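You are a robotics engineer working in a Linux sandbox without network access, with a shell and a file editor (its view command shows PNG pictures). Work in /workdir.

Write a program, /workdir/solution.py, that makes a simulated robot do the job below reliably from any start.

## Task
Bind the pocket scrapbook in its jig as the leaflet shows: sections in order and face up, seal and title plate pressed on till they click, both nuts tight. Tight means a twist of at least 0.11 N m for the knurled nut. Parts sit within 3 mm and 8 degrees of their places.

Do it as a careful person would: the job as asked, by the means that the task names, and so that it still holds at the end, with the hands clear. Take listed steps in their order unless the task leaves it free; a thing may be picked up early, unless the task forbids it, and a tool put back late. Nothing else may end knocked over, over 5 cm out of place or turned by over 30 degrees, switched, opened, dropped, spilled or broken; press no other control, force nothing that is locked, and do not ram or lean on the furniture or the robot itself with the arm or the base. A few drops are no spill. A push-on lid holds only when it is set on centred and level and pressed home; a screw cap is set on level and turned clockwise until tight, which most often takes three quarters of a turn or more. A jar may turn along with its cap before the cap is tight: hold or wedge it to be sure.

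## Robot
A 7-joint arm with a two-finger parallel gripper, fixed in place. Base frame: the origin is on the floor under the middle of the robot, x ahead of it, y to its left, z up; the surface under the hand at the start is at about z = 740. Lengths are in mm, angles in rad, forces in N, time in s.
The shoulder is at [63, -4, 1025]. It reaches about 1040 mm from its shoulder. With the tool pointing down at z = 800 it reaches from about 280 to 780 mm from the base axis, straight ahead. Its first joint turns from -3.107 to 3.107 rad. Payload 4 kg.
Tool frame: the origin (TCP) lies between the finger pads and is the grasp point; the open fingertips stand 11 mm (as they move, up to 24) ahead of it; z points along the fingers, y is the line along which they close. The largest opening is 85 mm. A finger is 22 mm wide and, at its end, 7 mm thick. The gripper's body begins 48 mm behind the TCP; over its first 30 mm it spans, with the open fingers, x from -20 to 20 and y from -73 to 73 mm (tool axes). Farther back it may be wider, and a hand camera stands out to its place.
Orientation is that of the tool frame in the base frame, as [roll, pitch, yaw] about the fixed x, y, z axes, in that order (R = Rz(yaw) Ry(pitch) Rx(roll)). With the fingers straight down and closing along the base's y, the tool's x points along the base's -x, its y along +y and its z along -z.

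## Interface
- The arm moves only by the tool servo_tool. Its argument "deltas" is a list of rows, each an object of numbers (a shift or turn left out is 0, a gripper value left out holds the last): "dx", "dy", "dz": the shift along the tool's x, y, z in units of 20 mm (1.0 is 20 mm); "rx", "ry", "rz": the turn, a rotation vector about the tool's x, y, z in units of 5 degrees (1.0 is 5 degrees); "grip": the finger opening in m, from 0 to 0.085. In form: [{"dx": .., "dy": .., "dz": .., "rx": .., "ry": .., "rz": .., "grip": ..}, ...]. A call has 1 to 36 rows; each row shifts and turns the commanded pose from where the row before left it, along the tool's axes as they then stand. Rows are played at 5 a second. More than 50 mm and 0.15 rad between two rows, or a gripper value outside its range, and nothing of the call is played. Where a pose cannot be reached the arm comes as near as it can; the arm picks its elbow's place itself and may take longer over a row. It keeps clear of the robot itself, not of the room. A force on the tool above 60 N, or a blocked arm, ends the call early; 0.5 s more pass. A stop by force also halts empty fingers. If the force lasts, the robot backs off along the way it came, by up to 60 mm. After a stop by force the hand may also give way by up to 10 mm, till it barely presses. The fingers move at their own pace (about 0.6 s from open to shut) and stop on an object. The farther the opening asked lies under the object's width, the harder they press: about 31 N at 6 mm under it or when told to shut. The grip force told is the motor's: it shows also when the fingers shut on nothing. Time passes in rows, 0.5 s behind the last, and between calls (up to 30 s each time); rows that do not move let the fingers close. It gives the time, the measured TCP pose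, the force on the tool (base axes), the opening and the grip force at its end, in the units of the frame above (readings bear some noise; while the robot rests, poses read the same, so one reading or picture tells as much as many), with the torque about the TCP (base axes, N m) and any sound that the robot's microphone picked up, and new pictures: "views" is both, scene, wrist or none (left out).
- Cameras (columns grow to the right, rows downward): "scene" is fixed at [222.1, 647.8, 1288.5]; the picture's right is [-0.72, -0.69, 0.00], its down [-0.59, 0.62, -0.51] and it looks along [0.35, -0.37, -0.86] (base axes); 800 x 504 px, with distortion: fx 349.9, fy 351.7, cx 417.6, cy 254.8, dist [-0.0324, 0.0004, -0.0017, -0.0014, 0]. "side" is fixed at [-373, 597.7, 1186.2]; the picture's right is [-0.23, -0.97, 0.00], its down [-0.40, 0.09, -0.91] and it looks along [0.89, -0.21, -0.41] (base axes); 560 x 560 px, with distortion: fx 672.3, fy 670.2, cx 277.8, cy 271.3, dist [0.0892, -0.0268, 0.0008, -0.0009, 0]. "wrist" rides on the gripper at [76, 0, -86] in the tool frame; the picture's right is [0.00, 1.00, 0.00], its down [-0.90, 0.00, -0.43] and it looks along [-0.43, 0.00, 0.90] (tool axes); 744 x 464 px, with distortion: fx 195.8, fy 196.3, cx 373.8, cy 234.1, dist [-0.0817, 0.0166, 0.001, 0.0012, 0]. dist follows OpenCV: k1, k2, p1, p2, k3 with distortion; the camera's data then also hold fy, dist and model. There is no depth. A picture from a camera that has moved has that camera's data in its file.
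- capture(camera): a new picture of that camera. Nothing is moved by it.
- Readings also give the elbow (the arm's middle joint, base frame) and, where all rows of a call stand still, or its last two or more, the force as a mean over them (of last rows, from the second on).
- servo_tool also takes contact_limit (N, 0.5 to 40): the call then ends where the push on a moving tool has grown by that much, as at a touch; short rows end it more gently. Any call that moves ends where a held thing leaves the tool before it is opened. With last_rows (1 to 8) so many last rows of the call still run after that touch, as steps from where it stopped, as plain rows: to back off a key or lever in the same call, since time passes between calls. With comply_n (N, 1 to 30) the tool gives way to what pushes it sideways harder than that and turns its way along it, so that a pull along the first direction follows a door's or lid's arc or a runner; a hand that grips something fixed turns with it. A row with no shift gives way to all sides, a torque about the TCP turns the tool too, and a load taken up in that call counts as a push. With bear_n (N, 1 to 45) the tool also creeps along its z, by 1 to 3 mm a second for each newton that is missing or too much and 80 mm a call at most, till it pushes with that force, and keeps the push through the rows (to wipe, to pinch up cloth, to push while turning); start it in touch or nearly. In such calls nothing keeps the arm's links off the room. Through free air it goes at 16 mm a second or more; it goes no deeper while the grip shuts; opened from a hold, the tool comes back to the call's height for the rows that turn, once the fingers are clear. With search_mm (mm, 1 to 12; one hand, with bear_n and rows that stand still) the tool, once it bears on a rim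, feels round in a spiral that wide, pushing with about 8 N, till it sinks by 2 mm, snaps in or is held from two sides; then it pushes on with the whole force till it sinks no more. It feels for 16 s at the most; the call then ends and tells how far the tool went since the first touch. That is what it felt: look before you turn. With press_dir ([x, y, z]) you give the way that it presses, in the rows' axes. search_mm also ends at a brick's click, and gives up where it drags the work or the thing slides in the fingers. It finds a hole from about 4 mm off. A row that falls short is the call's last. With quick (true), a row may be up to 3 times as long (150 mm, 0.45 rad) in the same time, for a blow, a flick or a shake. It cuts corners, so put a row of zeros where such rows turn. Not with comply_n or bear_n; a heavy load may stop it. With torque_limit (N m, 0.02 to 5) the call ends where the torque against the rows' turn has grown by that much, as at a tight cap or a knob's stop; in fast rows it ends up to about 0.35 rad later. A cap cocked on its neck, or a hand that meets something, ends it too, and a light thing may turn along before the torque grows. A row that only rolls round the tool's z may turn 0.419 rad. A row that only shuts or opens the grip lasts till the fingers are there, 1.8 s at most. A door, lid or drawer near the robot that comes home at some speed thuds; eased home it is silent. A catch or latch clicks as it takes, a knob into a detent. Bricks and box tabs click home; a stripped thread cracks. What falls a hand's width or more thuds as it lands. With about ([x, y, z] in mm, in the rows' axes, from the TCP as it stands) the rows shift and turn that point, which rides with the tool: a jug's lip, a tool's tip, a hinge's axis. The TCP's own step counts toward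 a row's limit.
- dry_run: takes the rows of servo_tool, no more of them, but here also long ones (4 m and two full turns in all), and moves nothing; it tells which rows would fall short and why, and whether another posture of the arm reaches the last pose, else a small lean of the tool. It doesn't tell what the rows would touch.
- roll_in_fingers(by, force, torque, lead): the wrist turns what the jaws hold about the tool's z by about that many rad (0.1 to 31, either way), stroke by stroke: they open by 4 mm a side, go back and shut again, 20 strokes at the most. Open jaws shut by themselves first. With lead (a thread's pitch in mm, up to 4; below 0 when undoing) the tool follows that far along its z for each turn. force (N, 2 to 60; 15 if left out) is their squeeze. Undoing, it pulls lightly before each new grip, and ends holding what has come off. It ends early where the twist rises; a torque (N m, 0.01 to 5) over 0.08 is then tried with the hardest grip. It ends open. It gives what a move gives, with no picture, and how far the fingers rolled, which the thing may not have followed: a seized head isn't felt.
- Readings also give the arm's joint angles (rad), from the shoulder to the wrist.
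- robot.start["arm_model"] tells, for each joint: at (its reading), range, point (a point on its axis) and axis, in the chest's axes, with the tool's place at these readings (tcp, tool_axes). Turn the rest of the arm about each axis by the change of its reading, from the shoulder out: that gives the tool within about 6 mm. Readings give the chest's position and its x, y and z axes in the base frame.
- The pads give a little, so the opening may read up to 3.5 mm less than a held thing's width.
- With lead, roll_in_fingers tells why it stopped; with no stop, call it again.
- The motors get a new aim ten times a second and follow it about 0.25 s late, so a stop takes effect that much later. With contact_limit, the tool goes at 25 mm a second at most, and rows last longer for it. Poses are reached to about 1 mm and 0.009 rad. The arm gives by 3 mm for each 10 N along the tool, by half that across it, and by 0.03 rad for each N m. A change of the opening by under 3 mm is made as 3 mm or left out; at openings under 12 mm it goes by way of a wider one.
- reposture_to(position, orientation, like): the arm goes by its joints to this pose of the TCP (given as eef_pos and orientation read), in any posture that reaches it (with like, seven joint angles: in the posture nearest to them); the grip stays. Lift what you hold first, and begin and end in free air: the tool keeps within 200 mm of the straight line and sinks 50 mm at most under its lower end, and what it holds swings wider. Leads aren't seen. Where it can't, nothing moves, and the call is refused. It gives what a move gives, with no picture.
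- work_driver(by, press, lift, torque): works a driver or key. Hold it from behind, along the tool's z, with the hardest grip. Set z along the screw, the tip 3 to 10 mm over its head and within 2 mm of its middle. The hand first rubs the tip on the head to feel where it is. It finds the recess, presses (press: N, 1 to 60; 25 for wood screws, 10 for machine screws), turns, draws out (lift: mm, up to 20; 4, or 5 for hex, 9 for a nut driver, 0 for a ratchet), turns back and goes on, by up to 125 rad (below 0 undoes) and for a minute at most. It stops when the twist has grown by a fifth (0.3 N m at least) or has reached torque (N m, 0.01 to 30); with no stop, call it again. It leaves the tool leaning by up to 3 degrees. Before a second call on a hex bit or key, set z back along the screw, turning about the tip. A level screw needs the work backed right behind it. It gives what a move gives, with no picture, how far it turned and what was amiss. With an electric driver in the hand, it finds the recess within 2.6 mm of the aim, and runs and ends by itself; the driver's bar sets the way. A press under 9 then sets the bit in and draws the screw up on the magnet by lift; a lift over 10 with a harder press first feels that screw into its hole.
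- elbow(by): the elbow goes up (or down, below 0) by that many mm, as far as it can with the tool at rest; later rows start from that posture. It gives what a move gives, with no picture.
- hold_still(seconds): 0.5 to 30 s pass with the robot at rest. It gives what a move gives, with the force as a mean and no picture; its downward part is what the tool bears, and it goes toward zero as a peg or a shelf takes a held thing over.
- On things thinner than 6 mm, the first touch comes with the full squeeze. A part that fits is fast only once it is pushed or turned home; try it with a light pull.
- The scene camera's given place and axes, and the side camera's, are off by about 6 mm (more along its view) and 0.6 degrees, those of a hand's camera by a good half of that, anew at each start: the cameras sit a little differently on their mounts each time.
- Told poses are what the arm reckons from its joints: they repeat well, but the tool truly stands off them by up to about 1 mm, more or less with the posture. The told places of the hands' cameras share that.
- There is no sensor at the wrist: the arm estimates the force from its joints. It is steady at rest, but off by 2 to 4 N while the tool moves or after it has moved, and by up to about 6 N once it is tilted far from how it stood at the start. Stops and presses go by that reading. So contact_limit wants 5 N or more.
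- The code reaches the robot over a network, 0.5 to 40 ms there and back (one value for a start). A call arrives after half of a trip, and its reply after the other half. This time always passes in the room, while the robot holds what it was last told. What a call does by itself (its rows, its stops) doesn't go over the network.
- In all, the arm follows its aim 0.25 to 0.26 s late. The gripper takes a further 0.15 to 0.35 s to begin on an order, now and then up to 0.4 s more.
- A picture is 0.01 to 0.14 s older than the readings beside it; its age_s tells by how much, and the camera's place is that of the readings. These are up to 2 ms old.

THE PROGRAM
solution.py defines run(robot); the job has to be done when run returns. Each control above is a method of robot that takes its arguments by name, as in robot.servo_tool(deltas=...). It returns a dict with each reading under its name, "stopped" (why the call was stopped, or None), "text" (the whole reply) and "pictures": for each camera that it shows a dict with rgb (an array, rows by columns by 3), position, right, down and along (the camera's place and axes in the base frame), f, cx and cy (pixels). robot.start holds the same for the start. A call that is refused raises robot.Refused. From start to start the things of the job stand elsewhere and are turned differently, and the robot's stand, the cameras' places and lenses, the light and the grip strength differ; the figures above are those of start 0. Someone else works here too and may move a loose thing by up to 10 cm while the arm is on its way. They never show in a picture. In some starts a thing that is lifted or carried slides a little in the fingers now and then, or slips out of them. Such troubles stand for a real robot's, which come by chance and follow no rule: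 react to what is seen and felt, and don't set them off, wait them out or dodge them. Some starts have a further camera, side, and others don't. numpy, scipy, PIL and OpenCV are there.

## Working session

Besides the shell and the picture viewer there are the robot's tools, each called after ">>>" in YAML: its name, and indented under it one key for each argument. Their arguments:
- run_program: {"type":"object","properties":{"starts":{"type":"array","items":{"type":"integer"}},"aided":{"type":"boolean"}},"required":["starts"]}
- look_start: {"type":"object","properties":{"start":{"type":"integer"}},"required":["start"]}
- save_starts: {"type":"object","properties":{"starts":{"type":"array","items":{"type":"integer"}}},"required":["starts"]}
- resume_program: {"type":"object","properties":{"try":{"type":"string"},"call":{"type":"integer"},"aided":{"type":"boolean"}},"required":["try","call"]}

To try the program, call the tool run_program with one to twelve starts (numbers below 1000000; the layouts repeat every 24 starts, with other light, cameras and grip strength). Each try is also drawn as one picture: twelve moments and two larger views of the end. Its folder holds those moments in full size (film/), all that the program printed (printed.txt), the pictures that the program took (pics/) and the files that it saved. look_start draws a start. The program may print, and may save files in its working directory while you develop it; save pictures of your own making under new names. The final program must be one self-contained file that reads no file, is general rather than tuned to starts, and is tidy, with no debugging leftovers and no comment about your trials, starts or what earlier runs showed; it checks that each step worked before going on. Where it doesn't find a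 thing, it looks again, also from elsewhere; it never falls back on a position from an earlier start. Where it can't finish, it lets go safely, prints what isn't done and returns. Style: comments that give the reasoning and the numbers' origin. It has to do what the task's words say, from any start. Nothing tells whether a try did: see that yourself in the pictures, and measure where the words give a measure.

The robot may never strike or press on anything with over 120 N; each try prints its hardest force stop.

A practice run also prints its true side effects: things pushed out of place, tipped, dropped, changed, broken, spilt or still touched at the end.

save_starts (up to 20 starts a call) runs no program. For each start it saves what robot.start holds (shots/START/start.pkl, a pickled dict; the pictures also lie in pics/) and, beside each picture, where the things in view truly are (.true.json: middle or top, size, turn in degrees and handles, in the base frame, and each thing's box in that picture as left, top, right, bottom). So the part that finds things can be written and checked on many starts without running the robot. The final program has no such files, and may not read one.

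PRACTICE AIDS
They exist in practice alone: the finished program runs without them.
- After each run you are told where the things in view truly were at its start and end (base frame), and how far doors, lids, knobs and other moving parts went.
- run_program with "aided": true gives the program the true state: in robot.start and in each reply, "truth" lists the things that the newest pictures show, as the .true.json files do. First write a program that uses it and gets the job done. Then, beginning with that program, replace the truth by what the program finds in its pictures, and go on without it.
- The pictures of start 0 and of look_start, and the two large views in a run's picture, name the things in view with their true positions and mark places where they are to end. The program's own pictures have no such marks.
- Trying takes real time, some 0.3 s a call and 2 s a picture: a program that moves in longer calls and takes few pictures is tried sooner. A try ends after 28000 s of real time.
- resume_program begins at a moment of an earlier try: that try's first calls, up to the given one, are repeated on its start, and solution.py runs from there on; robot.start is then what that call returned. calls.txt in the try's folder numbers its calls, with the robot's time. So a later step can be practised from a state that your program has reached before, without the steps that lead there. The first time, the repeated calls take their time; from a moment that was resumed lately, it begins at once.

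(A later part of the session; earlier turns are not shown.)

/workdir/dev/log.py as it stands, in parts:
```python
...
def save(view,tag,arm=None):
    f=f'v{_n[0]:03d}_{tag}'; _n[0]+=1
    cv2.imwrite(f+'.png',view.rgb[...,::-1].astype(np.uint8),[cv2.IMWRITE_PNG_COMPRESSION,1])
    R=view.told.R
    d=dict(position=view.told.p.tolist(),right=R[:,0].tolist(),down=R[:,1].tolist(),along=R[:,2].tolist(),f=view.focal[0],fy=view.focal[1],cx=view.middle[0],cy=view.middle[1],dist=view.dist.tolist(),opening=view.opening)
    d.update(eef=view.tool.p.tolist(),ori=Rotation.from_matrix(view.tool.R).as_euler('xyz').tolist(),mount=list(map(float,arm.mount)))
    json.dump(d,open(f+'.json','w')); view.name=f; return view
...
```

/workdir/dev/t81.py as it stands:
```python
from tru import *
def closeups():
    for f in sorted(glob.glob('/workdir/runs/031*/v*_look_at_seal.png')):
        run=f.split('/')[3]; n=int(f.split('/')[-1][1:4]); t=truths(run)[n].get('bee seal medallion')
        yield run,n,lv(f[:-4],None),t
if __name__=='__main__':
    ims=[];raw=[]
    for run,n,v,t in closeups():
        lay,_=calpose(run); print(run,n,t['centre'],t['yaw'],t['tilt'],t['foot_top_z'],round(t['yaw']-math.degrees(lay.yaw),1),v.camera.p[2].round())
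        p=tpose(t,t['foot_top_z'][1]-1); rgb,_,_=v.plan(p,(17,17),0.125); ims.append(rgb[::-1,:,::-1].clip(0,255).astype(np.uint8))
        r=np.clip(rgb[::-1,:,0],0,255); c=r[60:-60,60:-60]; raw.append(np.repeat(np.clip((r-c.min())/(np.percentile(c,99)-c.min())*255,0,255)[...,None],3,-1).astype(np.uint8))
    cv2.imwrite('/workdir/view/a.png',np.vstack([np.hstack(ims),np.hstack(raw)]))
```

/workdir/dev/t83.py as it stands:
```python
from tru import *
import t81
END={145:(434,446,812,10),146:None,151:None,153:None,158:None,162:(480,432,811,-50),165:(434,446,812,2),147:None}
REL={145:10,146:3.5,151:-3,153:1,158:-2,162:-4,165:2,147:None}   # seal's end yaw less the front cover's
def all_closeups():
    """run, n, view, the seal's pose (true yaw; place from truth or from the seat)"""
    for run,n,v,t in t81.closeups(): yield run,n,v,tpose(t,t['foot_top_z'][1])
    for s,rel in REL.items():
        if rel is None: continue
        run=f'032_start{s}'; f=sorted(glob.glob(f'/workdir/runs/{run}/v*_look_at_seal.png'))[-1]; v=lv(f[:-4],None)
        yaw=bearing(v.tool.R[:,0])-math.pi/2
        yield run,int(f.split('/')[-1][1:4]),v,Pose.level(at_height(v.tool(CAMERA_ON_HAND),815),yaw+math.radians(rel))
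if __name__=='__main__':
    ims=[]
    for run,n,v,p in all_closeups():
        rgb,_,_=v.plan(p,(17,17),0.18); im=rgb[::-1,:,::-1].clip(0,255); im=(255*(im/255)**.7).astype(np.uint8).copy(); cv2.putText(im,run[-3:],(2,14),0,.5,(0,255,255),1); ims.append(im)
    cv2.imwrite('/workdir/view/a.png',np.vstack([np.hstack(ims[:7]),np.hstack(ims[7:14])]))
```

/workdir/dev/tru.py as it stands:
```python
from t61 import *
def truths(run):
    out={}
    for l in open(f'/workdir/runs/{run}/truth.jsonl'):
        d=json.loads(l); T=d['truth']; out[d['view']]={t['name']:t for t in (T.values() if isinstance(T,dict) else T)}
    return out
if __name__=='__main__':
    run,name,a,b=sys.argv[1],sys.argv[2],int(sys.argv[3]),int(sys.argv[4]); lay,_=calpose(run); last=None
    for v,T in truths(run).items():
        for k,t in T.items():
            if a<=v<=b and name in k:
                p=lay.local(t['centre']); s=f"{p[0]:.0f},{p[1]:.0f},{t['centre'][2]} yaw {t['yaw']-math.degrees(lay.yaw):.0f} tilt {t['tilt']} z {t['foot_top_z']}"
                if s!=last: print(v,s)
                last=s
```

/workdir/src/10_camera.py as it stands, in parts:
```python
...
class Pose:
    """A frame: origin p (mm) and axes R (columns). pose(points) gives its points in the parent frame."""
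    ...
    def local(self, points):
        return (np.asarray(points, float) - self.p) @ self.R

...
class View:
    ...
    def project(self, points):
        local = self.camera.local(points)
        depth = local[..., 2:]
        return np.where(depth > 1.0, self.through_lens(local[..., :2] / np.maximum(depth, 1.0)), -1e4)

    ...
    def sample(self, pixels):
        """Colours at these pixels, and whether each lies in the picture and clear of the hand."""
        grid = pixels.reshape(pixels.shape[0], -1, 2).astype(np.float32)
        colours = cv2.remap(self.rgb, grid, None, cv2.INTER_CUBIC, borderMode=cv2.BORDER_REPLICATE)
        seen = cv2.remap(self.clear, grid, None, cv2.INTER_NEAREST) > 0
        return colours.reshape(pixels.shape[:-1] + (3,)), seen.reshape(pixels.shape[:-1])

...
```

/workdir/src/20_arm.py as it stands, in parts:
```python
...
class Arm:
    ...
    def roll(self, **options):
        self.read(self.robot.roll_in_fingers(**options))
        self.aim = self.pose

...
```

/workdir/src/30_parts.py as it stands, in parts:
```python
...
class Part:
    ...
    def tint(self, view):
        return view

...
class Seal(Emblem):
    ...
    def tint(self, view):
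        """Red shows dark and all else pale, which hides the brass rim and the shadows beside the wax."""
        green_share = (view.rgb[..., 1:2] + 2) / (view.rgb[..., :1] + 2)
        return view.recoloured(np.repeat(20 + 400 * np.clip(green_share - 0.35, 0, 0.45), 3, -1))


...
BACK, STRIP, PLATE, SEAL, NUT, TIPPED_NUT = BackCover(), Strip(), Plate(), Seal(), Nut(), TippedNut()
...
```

View /workdir/view/a.png

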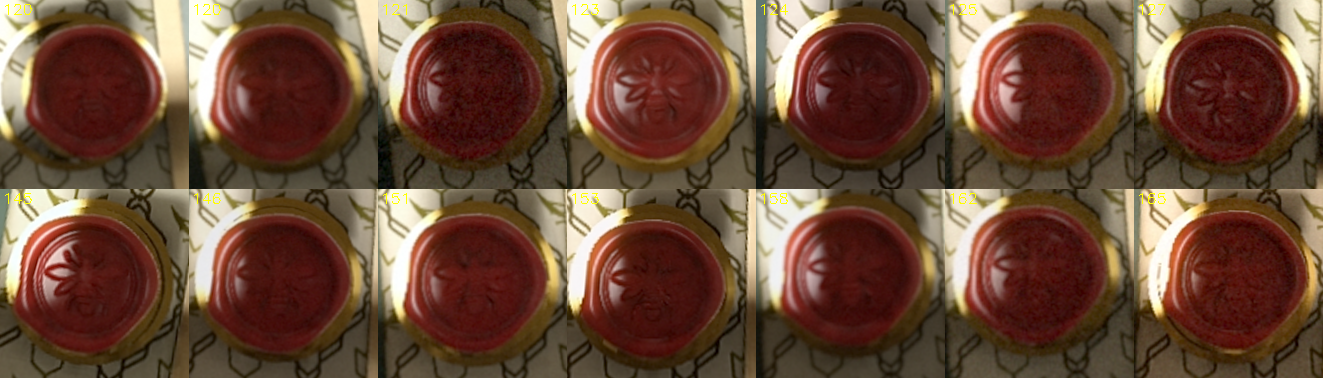

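```bash
cd /workdir/dev; cat > t84.py <<'EOF'
from t83 import *
C=[c for c in all_closeups()]
N=36; ang=np.arange(N*4)*2*np.pi/(N*4); rs=np.arange(9.5,15,0.05)
def radii(v,p):
    t=SEAL.tint(v); pts=p(rs[None,:,None]*np.stack([np.cos(ang),np.sin(ang),0*ang],-1)[:,None,:])
    c=t.sample(t.project(pts))[0][...,0]; c=cv2.GaussianBlur(c,(0,0),sigmaX=4,sigmaY=0.8)
    g=np.gradient(c,axis=1); return rs[g.argmax(1)]
R=[]
for run,n,v,p in C:
    r=radii(v,p)
    q=p
    for _ in range(3):
        A=np.c_[np.ones(len(ang)),np.cos(ang),np.sin(ang)]; k=np.linalg.lstsq(A,radii(v,q),rcond=None)[0]; q=q@Pose((k[1],k[2],0))
    R.append(radii(v,q)); print(run,n,p.local(q.p)[:2],round(k[0],2))
R=np.array(R); med=np.median(R-R.mean(1,keepdims=True),0)+R.mean()
print(np.round(med[::4],1).tolist()); print('scatter',np.median(np.abs(R-R.mean(1,keepdims=True)+R.mean()-med),1))
np.save('/tmp/med.npy',med)
for r in R:
    d=np.array([np.minimum(np.abs(np.roll(med-med.mean(),s)-(r-r.mean())),.5).mean() for s in range(len(ang))]); s=d.argmin(); far=np.abs((np.arange(len(ang))-s+72)%144-72)>8
    print(((s+72)%144-72)*2.5,round(d.min(),2),round(d[far].min(),2),end=' | ')
EOF
python t84.py
```

```text
031_start120 612 [-0.32  0.4 ] 11.95
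031_start120 621 [-0.71  0.17] 12.34
031_start121 166 [-0.54  0.5 ] 12.52
031_start123 290 [-0.97  0.86] 12.29
031_start124 266 [1.36 0.55] 12.37
031_start125 887 [0.28 0.62] 12.32
031_start127 599 [ 0.05 -0.48] 12.47
032_start145 159 [-1.65  0.02] 12.49
032_start146 166 [-0.95 -0.39] 12.68
032_start151 143 [ 0.24 -0.03] 12.51
032_start153 147 [-1.95 -1.52] 12.8
032_start158 159 [-0.2   0.88] 12.58
032_start162 151 [-0.93  1.36] 12.53
032_start165 200 [0.86 0.54] 12.63
[12.9, 12.8, 12.8, 12.5, 12.4, 12.5, 12.5, 12.4, 12.4, 12.3, 12.3, 12.5, 12.7, 13.0, 12.8, 12.5, 12.0, 11.7, 11.7, 12.4, 13.2, 13.2, 12.6, 12.3, 12.3, 12.4, 12.6, 12.6, 12.6, 12.4, 12.3, 11.9, 11.6, 11.7, 12.2, 12.6]
scatter [0.06 0.05 0.1  0.1  0.12 0.06 0.24 0.11 0.14 0.07 0.27 0.12 0.07 0.13]
0.0 0.1 0.26 | 0.0 0.08 0.25 | -2.5 0.17 0.31 | 0.0 0.12 0.28 | -2.5 0.16 0.28 | 0.0 0.09 0.29 | 0.0 0.26 0.33 | 0.0 0.14 0.27 | 0.0 0.24 0.33 | 0.0 0.08 0.28 | 0.0 0.28 0.35 | 2.5 0.17 0.32 | 0.0 0.16 0.31 | 0.0 0.2 0.33 | 
```

```bash
cd /workdir; wc -l src/*; cat src/60_job*
```

```text
    13 src/00_head.py
   361 src/10_camera.py
    58 src/15_search.py
   174 src/20_arm.py
   409 src/30_parts.py
    93 src/40_book.py
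   227 src/50_stock.py
   160 src/57_grasp.py
   725 src/60_job.py
  2220 total


# ---------------------------------------------------------------- the job

OVER_POSTS = JIG_TOP + POST_HEIGHT + 14  # the height at which the empty fingers cross the table
CARRY_HEIGHT = JIG_TOP + 5  # only the book stands higher, and a part that slips out falls flat
# Places for the TCP in the jig's frame. From 150 mm up the camera shows 300 mm to either side, and from 110 mm
# before the TCP to 185 mm behind it.
RACK_LOOKOUTS = [(-215, -120, 150), (-215, 10, 150), (215, 10, 150), (215, -120, 150)]
LOOKOUTS = [(0, -130, 150), (0, 50, 150), (-270, 50, 160), (-290, -130, 160), (250, -130, 150), (250, 50, 150),
            (0, -60, 230), (-300, -40, 230)]
# From lower down the hand shades what the light burns out.
LOW_LOOKOUTS = [(x, y, 105) for y, way in ((-190, 1), (-70, -1), (50, 1)) for x in range(-340, 341, 136)[::way]]
FIRST_LOOK = {BACK: (-215, -120, 0), PLATE: (0, -130, 0), SEAL: (0, -130, 0)}  # where the kit lays them out
# Sideways shifts (mm) for further tries at a seat, a little under the 1.3 mm that the posts' cones take up.
NUDGES = [(0, 0, 0), (0, 0, 0), (1.1, 0, 0), (-1.1, 0, 0), (0, 1.1, 0), (0, -1.1, 0)]
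NUT_TORQUE = 0.17  # N m; half as much again as tight
NUT_PITCH = 1.0  # mm a turn
GATE = 165.0  # mm from its seat, a carried part is clear of the book even if that was moved by 100 mm


class Job:
    def __init__(self, robot):
        self.arm = Arm(robot)
        self.book = self.stock = None
        self.grasp = self.track = None  # the grasp in use, and what was known of the held part
        self.held = self.seen = None  # that part's pose in the tool frame, and its pose as the camera shows it
        self.spin = 0.0  # of its seat
        self.searched = []  # the places from which the part in work has been looked for
        self.dragged = []  # the pose that a part had before each drag, and the way that it was drawn
        self.book_views = []  # of the book as it is now
        self.wary = True  # whether pictures past the held part are believed when they don't show the book

    # ------------------------------------------------------------ getting about

    def travel(self, goal, **options):
        """With empty fingers: up, across above the posts, and down."""
        tips = box_corners((-FINGER_HALF, FINGER_HALF), (-45, 45), (fingertip(0),))
        corners = [pose.shifted(max(OVER_POSTS - pose(tips)[:, 2].min(), 0) * UP) for pose in (self.arm.aim, goal)]
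        if options and corners[0].p[2] > self.arm.aim.p[2] + 10:  # the fingers move only once they are clear
            self.arm.move(corners[0])
        self.arm.move(*corners, goal, **options)

    def lowest(self, tool):
        """The least height of the TCP at which the hand and its load pass this place."""
        points = tool(np.vstack([hand_points(round(self.arm.opening)), self.held(self.grasp.part.underside())]))
        floor = np.maximum(self.book.height_at(points, 4) + 5, CARRY_HEIGHT)
        return tool.p[2] + (floor - points[:, 2]).max()

    def carry(self, goal):
        """Takes the held part straight to the goal, low over the table and in steps over the book."""
        start = self.arm.aim
        floor = min(start.p[2], goal.p[2])
        corners = [start.at_height(max(self.lowest(start), floor))] * 2
        poses = [corners[-1]] + between(corners[-1], goal, 4.0)
        for before, after in zip(poses, poses[1:]):
            old, new = corners[-1].p[2], max(self.lowest(after), floor)
            if abs(new - old) > 2:  # the arm cuts a step's upper corner unless it rests there
                corners += [(before if new > old else after).at_height(z) for z in (old, max(old, new), new)]
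        self.arm.move(*corners, goal.at_height(corners[-1].p[2]), goal)

    def look_from(self, place):
        layout = self.stock.layout if self.stock else self.book.pose
        self.travel(Pose(layout(place), downward(layout.yaw + math.pi / 2)), grip=0)
        return self.arm.look()

    def lookout(self, point, offset=(0, 0, 0)):
        """The place that has the camera 190 mm over the point, so that the fingers hide nothing."""
        x, y, z = self.stock.layout.local(point) + offset
        return x, min(y - 70, 90), max(z, 0) + 100

    def look_closely(self, point, offset=(0, 0, 0)):
        return self.look_from(self.lookout(point, offset))

    # ------------------------------------------------------------ finding the jig

    def jig_guesses(self, views):
        """Likely poses of the jig, best first. Its y points away from the robot, as the leaflet shows it."""
        fits = []
        for view in views:
            plan = Plan(view, at_height(view.camera.p, JIG_TOP + BRACKET_HEIGHT), 650, 2.0)
            flat = JIG_BRACKETS + JIG_PLATE
            fits += [(plan.score(flat, pose), pose) for pose in plan.matches(flat, half_turn(4), 0.3, 40, 3)]
        poses = [Pose.level(at_height(pose.p, JIG_TOP), pose.yaw) for _, pose in sorted(fits, key=lambda f: -f[0])]
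        return [pose.spun(math.pi * (pose.local(SHOULDER)[1] > 0)) for pose in poses
                if 300 < level_gap(pose.p, SHOULDER) < REACH]

    def find_jig(self):
        arm = self.arm
        pictures = arm.robot.start["pictures"]
        views = [View(pictures["scene"]), arm.look()]
        arm.straighten()  # it may start with the elbow swung out, or a joint near its end
        home = arm.aim
        for roll in (None, 0.0, 1.6, -1.6):
            if roll is not None:
                self.travel(Pose(home.p, downward(bearing(home.p - SHOULDER) + roll)))
                views = [arm.look()]
            for guess in self.jig_guesses(views)[:2]:
                self.book = Book(guess)
                high = self.look_from((0, -60, 200))
                for pose in self.jig_guesses([high])[:1]:
                    if self.calibrate(pose, high):
                        self.stock = Stock(self.book, table_colour(high, self.book.pose))
                        self.stock.note_bare(high)
                        return
        raise Setback("the jig is not in sight")

    def calibrate(self, guess, high):
        """Pictures of the jig from several sides and heights give both its pose and the camera's true mount."""
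        fit = Fit([high], jig_shape, guess, (10, 10, 15, 0.002, 0.002, 0.1), (8, 5, 3, 2, 1.5))
        if fit.support < 0.5:
            return False
        away, views = bearing(guess.p - SHOULDER), [high]
        for degrees, height in ((90, 105), (30, 105), (-30, 105), (-90, 105), (-90, 40), (30, 40)):
            self.travel(Pose(guess.p + height * UP, downward(away + math.radians(degrees))), grip=70 * (height < 50))
            views.append(self.arm.look())
        fit = Fit(views, jig_shape, guess, (10, 10, 0.1, 0.002, 0.002, 0.1), (12, 8, 5, 3, 2, 1.5), np.zeros(6))
        if fit.support < 0.5:
            return False
        self.arm.mount = fit.mount
        self.book.stand_at(fit.pose)
        return True

    # ------------------------------------------------------------ finding parts

    def rests(self, part):
        """The heights that a part may lie on."""
        rests = [TABLE, RAILS] if part is not BACK else [TABLE + 1, RAILS, RAILS + 10]  # it may lie aslant
        if self.stock.last_seen and level_gap(self.stock.last_seen.p, self.book.pose.p) < 130:
            rests += list(np.arange(JIG_TOP + self.book.top, JIG_TOP - 5, -12))
            rests += [JIG_TOP + (self.book.top + POST_HEIGHT) / 2] * (not part.small)  # propped on the posts
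        return rests

    def survey_boards(self):
        """Sees every board from close by, and again from other sides while it isn't clear which is which."""
        stock = self.stock
        for place in RACK_LOOKOUTS:
            view = self.look_from(place)
            stock.note(view, BOARDS[0], view.camera.p, 260, [RAILS])
            stock.note_bare(view)
        tracks = stock.named(BOARDS[0]).values()
        for offset in ((0, 0, 0), (-30, 25, 0), (30, 25, 0), (0, 55, 0)):  # the hand's shadow moves along
            for track in sorted(tracks, key=lambda track: -stock.layout.local(track.pose.p)[0]):
                view = self.look_closely(track.pose.p, offset)
                track.strikes += track not in stock.note(view, BOARDS[0], track.pose.p, 130, [RAILS])
            tracks = stock.unclear()
        view = self.look_from(LOOKOUTS[0])
        stock.note(view, PLATE, stock.layout(FIRST_LOOK[PLATE]), 100, [RAILS])
        for part, track in [*stock.named(BOARDS[0]).items(), *stock.named(PLATE).items()]:
            stock.note_rest(part, track.pose)

    def find(self, part):
        """The part's form and track. If it has none, looks round where it was last, then all over the table."""
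        stock, last = self.stock, self.stock.last_seen
        start = last.p if last else stock.layout(FIRST_LOOK.get(part, (0, 50, 0)))
        places = [self.lookout(start, offset) for offset in ((0, 0, 0), (-60, -25, 0), (60, 25, 0)) if last]
        places += sorted(LOOKOUTS, key=lambda place: level_gap(stock.layout(place), start) + 3 * place[2]) + LOW_LOOKOUTS
        for place in places:
            if place not in self.searched and not stock.likeliest(part):
                self.searched.append(place)
                view = self.look_from(place)
                for form in (part, *part.upset) if last else (part,):
                    stock.note(view, form, view.camera.p, 1.8 * min(place[2], 160), self.rests(form))
        if not stock.likeliest(part):
            self.searched, stock.last_seen = [], last or Pose(start, stock.layout.R)
            stock.start_over(part)
            raise Missing(f"the {part.name} is not in sight")
        return stock.likeliest(part)

    # ------------------------------------------------------------ taking and setting down

    def plan(self, part, track):
        """A grasp for the part; None if there is none, or if three have failed where it lies."""
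        relief = Relief(self.stock, track.pose.p, track)
        return choose_grasp(part, track.pose, self.stock, relief, track.failed) if len(track.failed) < 3 else None

    def close_in(self, wanted):
        """Comes to 30 mm over the part with a grasp for it. It is looked at anew, for it may have been moved."""
        arm, stock = self.arm, self.stock
        for _ in range(12):
            part, track = self.find(wanted)
            planned, grasp = track.pose, self.plan(part, track)
            if grasp:
                self.travel(grasp.way_in(planned)[0], grip=grasp.opening)
            views = [arm.look() if grasp else self.look_closely(planned.p)]
            if track not in stock.note(views[0], part, planned.p, 130, [planned.p[2] - part.thick]):
                track.strikes += 2
                track.failed += [grasp.over(planned)] if grasp else []
                stock.last_seen = stock.last_seen or planned
                continue
            if stock.likeliest(wanted) != (part, track) or not alike(track.pose, planned, 6, 0.12):
                continue
            if grasp:
                arm.move(grasp.over(track.pose, 30))
            views.append(arm.look() if grasp else self.look_closely(planned.p, (45, 20, -15)))
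            fit = part.locate(views, track.pose)
            track.pose, quality = fit.pose, max(fit.quality, fit.edges_alone)
            if part in BOARDS:
                track.learn(*looks(views[1], fit.pose, stock.table))
            final = self.plan(part, track)
            # A false grip on the book, or a false drag, would do harm, so these take a surer fit.
            if quality < (part.least if final and self.book.height_at(fit.pose.p) < JIG_TOP + 6 else 0.68):
                track.strikes += 1
            elif stock.likeliest(wanted) != (part, track):
                continue
            elif not final:
                self.drag(part, track)
            else:
                if not grasp or not alike(final.over(fit.pose), grasp.over(fit.pose), 25, 0.3):
                    self.travel(final.way_in(fit.pose)[0], grip=final.opening)
                arm.move(final.over(fit.pose, 30), grip=final.opening)
                return track, final
        raise Setback(f"found no way to take the {wanted.name}")

    def reach_down(self, track, grasp):
        """Lowers the open fingers round the part. False if they land on something too high for a grip."""
        arm, part = self.arm, grasp.part
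        arm.settle(grasp.over(track.pose, grasp.stroke + 8), within=0.8)
        growth = fingertip(grasp.width) - fingertip(grasp.opening)  # the fingers reach farther as they shut
        # Pictures tell heights only to 3 mm, so fingertips that may end just over something feel for it.
        beyond = 7 if part.small else (growth + 3) * (grasp.cover < 6 or bool(self.stock.last_seen))
        if isinstance(part, Emblem) and part not in self.stock.handled:
            beyond = 0  # its stand is narrower than itself
        touched = arm.feel(grasp.over(track.pose, -beyond), step=3 if beyond else 5)
        height = track.pose.local(arm.pose.p)[2] - grasp.tool.p[2] + growth  # at which shut fingers would touch
        if part.small:
            if touched and height + grasp.room > 4.5:
                return False
            track.pose = track.pose.shifted(touched * (height + grasp.room) * UP)
            arm.move(grasp.over(track.pose))
        elif touched or beyond:
            if touched and height > grasp.cover:
                return False
            arm.move(grasp.over(track.pose, touched * max(height + 0.5, -1.5)))
        return True

    def take(self, wanted):
        arm, stock = self.arm, self.stock
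        for _ in range(8):
            track, grasp = self.close_in(wanted)
            part = grasp.part
            track.failed.append(grasp.over(track.pose))
            if self.reach_down(track, grasp):
                arm.grip(grasp.width - 10)
                if grasp.width - 3.5 < arm.opening < part.width + 2:
                    break
                arm.grip(grasp.opening)
            arm.move(grasp.over(track.pose, 40), step=15)
        else:
            track.strikes += 1
            raise Setback(f"the fingers don't get round the {part.name}")
        self.searched = []
        self.grasp, self.track, self.held = grasp, track, arm.pose.inverse() @ track.pose
        self.held.p[1] = grasp.tool.inverse().p[1]  # the jaws centre it
        self.seen = self.held
        stock.forget(part, track)
        if wanted not in stock.handled:
            stock.note_rest(part, track.pose)
        stock.handled.update((wanted, part))
        self.check_hold(arm.look(), first=True)
        arm.move(arm.aim.at_height(max(self.lowest(arm.aim), arm.aim.p[2] + 8)), step=10)

    def holding(self):
        return self.grasp is not None and self.arm.opening > self.grasp.width - 6
< truncated lines 276-413 >
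....searched = end, []
                    return
        track.strikes += 1
        track.failed.clear()

    # ------------------------------------------------------------ keeping track of the book

    def placing_poses(self, part):
        """Poses over the book with the hand turned as it is when it sets this part."""
        book = self.book.pose
        return [Pose(at_height(book.p, OVER_POSTS + 20), book.R @ downward(side)) for side in part.sides]

    def view_book(self, part):
        """Looks at the book from two sides. With the hand turned as it is for the part, the arm's errors cancel."""
        arm, poses = self.arm, self.placing_poses(part)
        if any(alike(arm.aim.at_height(pose.p[2]), pose, 45, 0.6) for pose in poses) and arm.opening > 20:
            arm.move(arm.aim.at_height(poses[0].p[2]), step=20)
        else:
            self.travel(min(poses, key=lambda pose: abs(stance(pose)[0])), grip=70)
        first = arm.look()
        aside = min((arm.aim.R[:, 1], -arm.aim.R[:, 1]), key=lambda way: way @ self.book.pose.R @ (1, 1, 0))
        arm.move(arm.aim.shifted(45 * aside - 30 * arm.aim.R[:, 0]))
        self.book_views = [first, arm.look()]
        return self.book_views

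    def measure_book(self, part):
        book = self.book
        for _ in range(2):
            if not any(alike(view.tool, pose, 45, 0.6) for view in self.book_views for pose in self.placing_poses(part)):
                self.view_book(part)
            fit = book.fit(self.book_views, book.pose)
            if book.bears_out(fit):
                book.stand_at(fit.pose)
                return
            self.refind_book()

    def past_load(self, view):
        if self.grasp:
            view.blank((self.arm.pose @ self.held)(self.grasp.part.corners()))
        return view

    def refind_book(self):
        """Looks for the book from high up and from two sides. True if someone has moved it."""
        arm, book = self.arm, self.book
        before, R = book.pose, arm.aim.R if self.grasp else downward(book.pose.yaw + math.pi / 2)
        self.book_views = []
        for height in (OVER_POSTS + 55, OVER_POSTS + 55, OVER_POSTS + 130):
            arm.move(arm.aim.at_height(height))
            expected, views = book.pose, []
            for side in (-50, 50):
                arm.move(Pose(at_height(expected.p + R @ (-85, side, 0), height), R))
                views.append(self.past_load(arm.look()))
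            fit = book.search(views)
            if fit.support > 0.5:
                book.stand_at(fit.pose)
                if level_gap(fit.pose.p, expected.p) < 15:
                    return not alike(book.pose, before, 3, 0.04)
        raise Setback("the book is not in sight")

    def book_is_there(self, view):
        """Whether a picture past the held part shows the book where it was. If not, the hand goes to look for it."""
        fit = self.book.fit([self.past_load(view)], self.book.pose)
        if not self.wary or fit.shown < 0.15 or self.book.bears_out(fit):
            return True
        self.arm.rise(12, step=6)
        self.wary = self.refind_book()
        return False

    # ------------------------------------------------------------ building the book

    def offer(self, part, height, nudge=(0, 0, 0)):
        """Holds the part this high over its seat, lined up with it; returns the tool's pose at the seat."""
        arm, book = self.arm, self.book

        def seated():
            return self.tool_for(book.seat(part).shifted(book.pose.R @ nudge).spun(self.spin))

        if not self.grasp:
            self.measure_book(part)
            self.fetch(part)
            self.wary, way = True, at_height(seated().p - arm.aim.p, 0)
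            if np.linalg.norm(way) > GATE:
                gate = seated().shifted(-GATE * unit(way))
                self.carry(gate.at_height(self.lowest(gate)))
            self.book_is_there(arm.look())
        for _ in range(3):
            self.fetch(part)
            tool = seated().shifted(height * UP)
            self.carry(tool.at_height(max(tool.p[2] + 3, min(self.lowest(tool), tool.p[2] + 8))))
            view = arm.look()
            self.check_hold(view)
            if self.book_is_there(view):
                arm.settle(seated().shifted(height * UP))
                return seated()
        raise Setback("the book doesn't stay in its place")

    def short_of(self, seated):
        return self.arm.pose.p[2] - seated.p[2]

    def lay_back_cover(self):
        arm, book = self.arm, self.book
        for nudge in NUDGES:
            seated = self.offer(BACK, BRACKET_HEIGHT + 3, 0.7 * np.array(nudge))
            if arm.feel(seated.shifted(-6 * UP), step=2) and self.short_of(seated) < 2.8:
                break
            arm.rise(12)
        else:
            raise Setback("the back cover doesn't go between the brackets")
        self.let_go()
        fit = BACK.fit(self.view_book(BACK), book.seat(BACK), ASKEW)
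        # On a bracket's top one side would lie 5 mm high, a tilt of 0.045 at the least.
        if fit.quality < BACK.least or not alike(fit.pose, book.seat(BACK), 2.5, 0.025):
            self.stock.put(BACK, self.track, fit.pose)
            raise Setback("the back cover doesn't lie between the brackets")
        book.layers.append(BACK)
        book.stand_at(fit.pose)

    def slide_on(self, part):
        arm, free = self.arm, POST_HEIGHT - self.book.top
        for nudge in NUDGES:
            seated = self.offer(part, free + 3, nudge)
            # A board that misses one post only turns between the fingers, and too lightly to be felt.
            if arm.feel(seated.shifted((free - 6) * UP), step=2) or self.check_hold(view := arm.look()):
                arm.rise(12, step=6)
                self.check_hold(arm.look())
            elif self.book_is_there(view):
                break
        else:
            raise Setback(f"the {part.name} doesn't go onto the posts")
        # The fingertips reach under the part, so it slides the last few mm by itself.
        tips = seated(hand_points(round(arm.opening)))[:, 2].min()
        arm.feel(seated.shifted(max(JIG_TOP + self.book.top + 1 - tips, 0) * UP), step=5)
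        self.let_go()

    def lies_home(self, part):
        """Whether a board lies flat in the book. One that has stuck on the posts is pushed down."""
        book = self.book
        for _ in range(3):
            views, seat = self.view_book(part), book.seat(part)
            fit = part.on_book(views, seat)
            if fit.support < 0.4 or not book.on_posts(part, fit.pose):
                return False
            if alike(fit.pose, seat, 2.2, 0.05):
                return True
            # The pictures show it stuck, or leave it open whether this is the board beneath.
            height = self.push_down(book.pose((POSTS[0, 0] + 3, 0, book.top + part.thick)), [10])
            if height < 2:
                return height > -0.7 * part.thick
        return False

    def fell_home(self, part):
        """Whether a board that left the fingers over the posts has gone down on them, and not beside them."""
        book, stock, last = self.book, self.stock, self.stock.last_seen
        if self.grasp or not last or not book.on_posts(part, last):
            return False
        for track in stock.note(self.look_closely(last.p), part, last.p, 130, self.rests(part)):
            if book.on_posts(part, track.pose):
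                stock.forget(part, track)
            elif track.quality > 0.68 and stock.likeliest(part) == (part, track):
                return False
        return self.lies_home(part)

    def thread(self, part):
        """Gets a board or the strip onto the posts and down."""
        if not self.fell_home(part):
            self.slide_on(part)
            self.stock.last_seen = self.book.seat(part)
            if not self.lies_home(part):
                self.refind_book()
                raise Setback(f"the {part.name} doesn't lie flat in the book")
        self.book.layers.append(part)

    def touch(self, point):
        """Comes down on a point of the book with shut fingers; returns how much higher they meet it."""
        arm, self.book_views = self.arm, []
        tool = Pose(point + fingertip(0) * UP, downward(bearing(arm.aim.R[:, 0])))
        self.travel(tool.at_height(OVER_POSTS + fingertip(0)), grip=0)
        arm.feel(tool.shifted(-4 * UP), step=3)
        return self.short_of(tool)

    def push_down(self, point, forces):
        """Presses on a point of the book, harder and harder until a click is heard. Returns what touch does."""
        height = self.touch(point)
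        for force in forces:
            if not self.arm.clicked:
                self.arm.bear(force)
        self.arm.rise(15)
        return height

    def look_at_seal(self):
        """With the fingers hanging beside the book, the camera gets within 60 mm of the seal."""
        seat, R = self.book.seat(SEAL), downward(self.book.pose.yaw + math.pi / 2)
        self.travel(Pose(seat.p + 60 * UP - R @ CAMERA_ON_HAND, R), grip=50)
        return self.arm.look()

    def press_on(self, part):
        """The fingers can't follow an emblem into its frame, so they set it there and then press on its top."""
        arm, book = self.arm, self.book
        for _ in range(3):
            seated = self.offer(part, 6)
            arm.clicked = False
            if arm.feel(seated.shifted(-6 * UP), step=2):
                break
            arm.rise(20)
        else:
            raise Setback(f"the {part.name} doesn't meet the front cover")
        self.let_go()
        self.stock.last_seen = book.seat(part)
        if part is SEAL:
            arm.rise(20)
            self.look_at_seal()
        self.push_down(book.seat(part).p, (12, 24, 33))  # a push fit takes 30 N at the most
        if not arm.clicked:
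            raise Setback(f"the {part.name} doesn't click")
        arm.clicked = False
        book.emblems.append(part)

    def set_nut(self):
        """Sets a nut on the next post, where it drops 5 mm over the cone before its thread takes."""
        arm, free = self.arm, POST_HEIGHT - self.book.top
        for nudge in NUDGES:
            seated = self.offer(NUT, free + 3, nudge)
            if arm.feel(seated, step=2):
                arm.bear(8, search_mm=3)
                if self.short_of(seated) < free - 2 and level_gap(arm.pose.p, seated.p) < 2.5:
                    break
            arm.rise(15, step=6)
        else:
            raise Setback("the nut doesn't go onto its post")
        self.stock.last_seen = arm.pose @ self.held
        self.let_go()

    def round_post(self, point):
        """The tool's pose for turning a nut. The fingers sweep over the seal, which stands 4 mm over the strip."""
        height = JIG_TOP + self.book.top + 7 + fingertip(NUT.width)
        return Pose(at_height(point, height), downward(bearing(self.arm.aim.R[:, 0])))

    def nut_is_on(self):
        """Whether the nut that was last seen over the next post is on it. The jaws tell by its width."""
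        arm, last, post = self.arm, self.stock.last_seen, self.book.seat(NUT).p
        if self.grasp or not last or level_gap(last.p, post) > 4:
            return False
        self.push_down(post, [8])
        self.travel(self.round_post(post).shifted(25 * UP), grip=30)
        arm.feel(self.round_post(post), step=5)
        arm.grip(NUT.width - 4)
        found = arm.opening > NUT.width - 2.5
        arm.grip(26)
        return found

    def screw_on_nut(self):
        arm, book, stock = self.arm, self.book, self.stock
        if not self.nut_is_on():
            self.set_nut()
        axis = stock.last_seen.p
        for _ in range(7):  # it takes six turns
            arm.settle(self.round_post(axis))
            arm.roll(by=10, lead=NUT_PITCH, torque=NUT_TORQUE)
            if arm.stopped:
                break
            axis = arm.pose.p
        if "torque asked" not in arm.stopped or self.touch(book.seat(NUT).p) > 2.5:
            raise Setback("the nut isn't tight")
        arm.rise(15)
        book.nuts.append(POSTS[len(book.nuts)])

    # ------------------------------------------------------------ setbacks

    def recover(self):
        """After a setback: notes where a lost part went, lifts the hand clear, and sets down what it holds."""
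        arm, strained, self.book_views = self.arm, self.arm.strained, []
        if self.grasp and (not self.holding() or "left the tool" in arm.stopped):
            self.stock.last_seen, self.grasp = arm.pose @ self.held, None
        if not self.grasp and arm.reply["grip_force"] > 3:  # jaws that have shut on a post would lift the book
            arm.grip(arm.opening + 10)
        with contextlib.suppress(Setback):
            clear = self.lowest(arm.aim) if self.grasp else OVER_POSTS + fingertip(0)
            arm.feel(arm.aim.at_height(max(clear, arm.aim.p[2])), step=5)
            if strained:
                arm.move(arm.aim.at_height(SHOULDER[2] - 40))
        if strained or arm.strained:
            arm.straighten()
        if self.grasp:
            self.set_aside()

    def attempt(self, step, *arguments):
        """Tries a step until it works. Returns None then, and otherwise what stood in its way."""
        patience = 12
        while patience > 0:
            try:
                step(*arguments)
                self.stock.last_seen = None
                return None
            except (Setback, self.arm.robot.Refused) as setback:
                reason = str(setback)
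                patience -= 4 if isinstance(setback, Missing) else 1
            for _ in range(3):
                with contextlib.suppress(Setback, self.arm.robot.Refused):
                    self.recover()
                    break
        return reason

    def withdraw(self):
        """Lets go of what the hand may still hold, once that rests on something, and lifts the hand clear."""
        with contextlib.suppress(Setback):
            if self.grasp:
                self.arm.feel(self.arm.aim.at_height(TABLE), step=5)
                self.let_go()
        with contextlib.suppress(Setback):
            self.arm.move(self.arm.aim.at_height(max(self.arm.aim.p[2], OVER_POSTS + 100)))


def run(robot):
    job = Job(robot)
    steps = [("finding the jig", job.find_jig), ("back cover", job.lay_back_cover),
             ("telling the sections apart", job.survey_boards),
             *((board.name, job.thread, board) for board in BOARDS),
             ("title plate", job.press_on, PLATE), ("seal", job.press_on, SEAL), ("brass strip", job.thread, STRIP),
             ("first nut", job.screw_on_nut), ("second nut", job.screw_on_nut)]
    trouble = None
    while steps and not (trouble := job.attempt(*steps[0][1:])):
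        steps.pop(0)
    job.withdraw()
    print(f"Stopped, as {trouble}. Not done: {', '.join(step[0] for step in steps)}." if steps else "The scrapbook is bound.")
```

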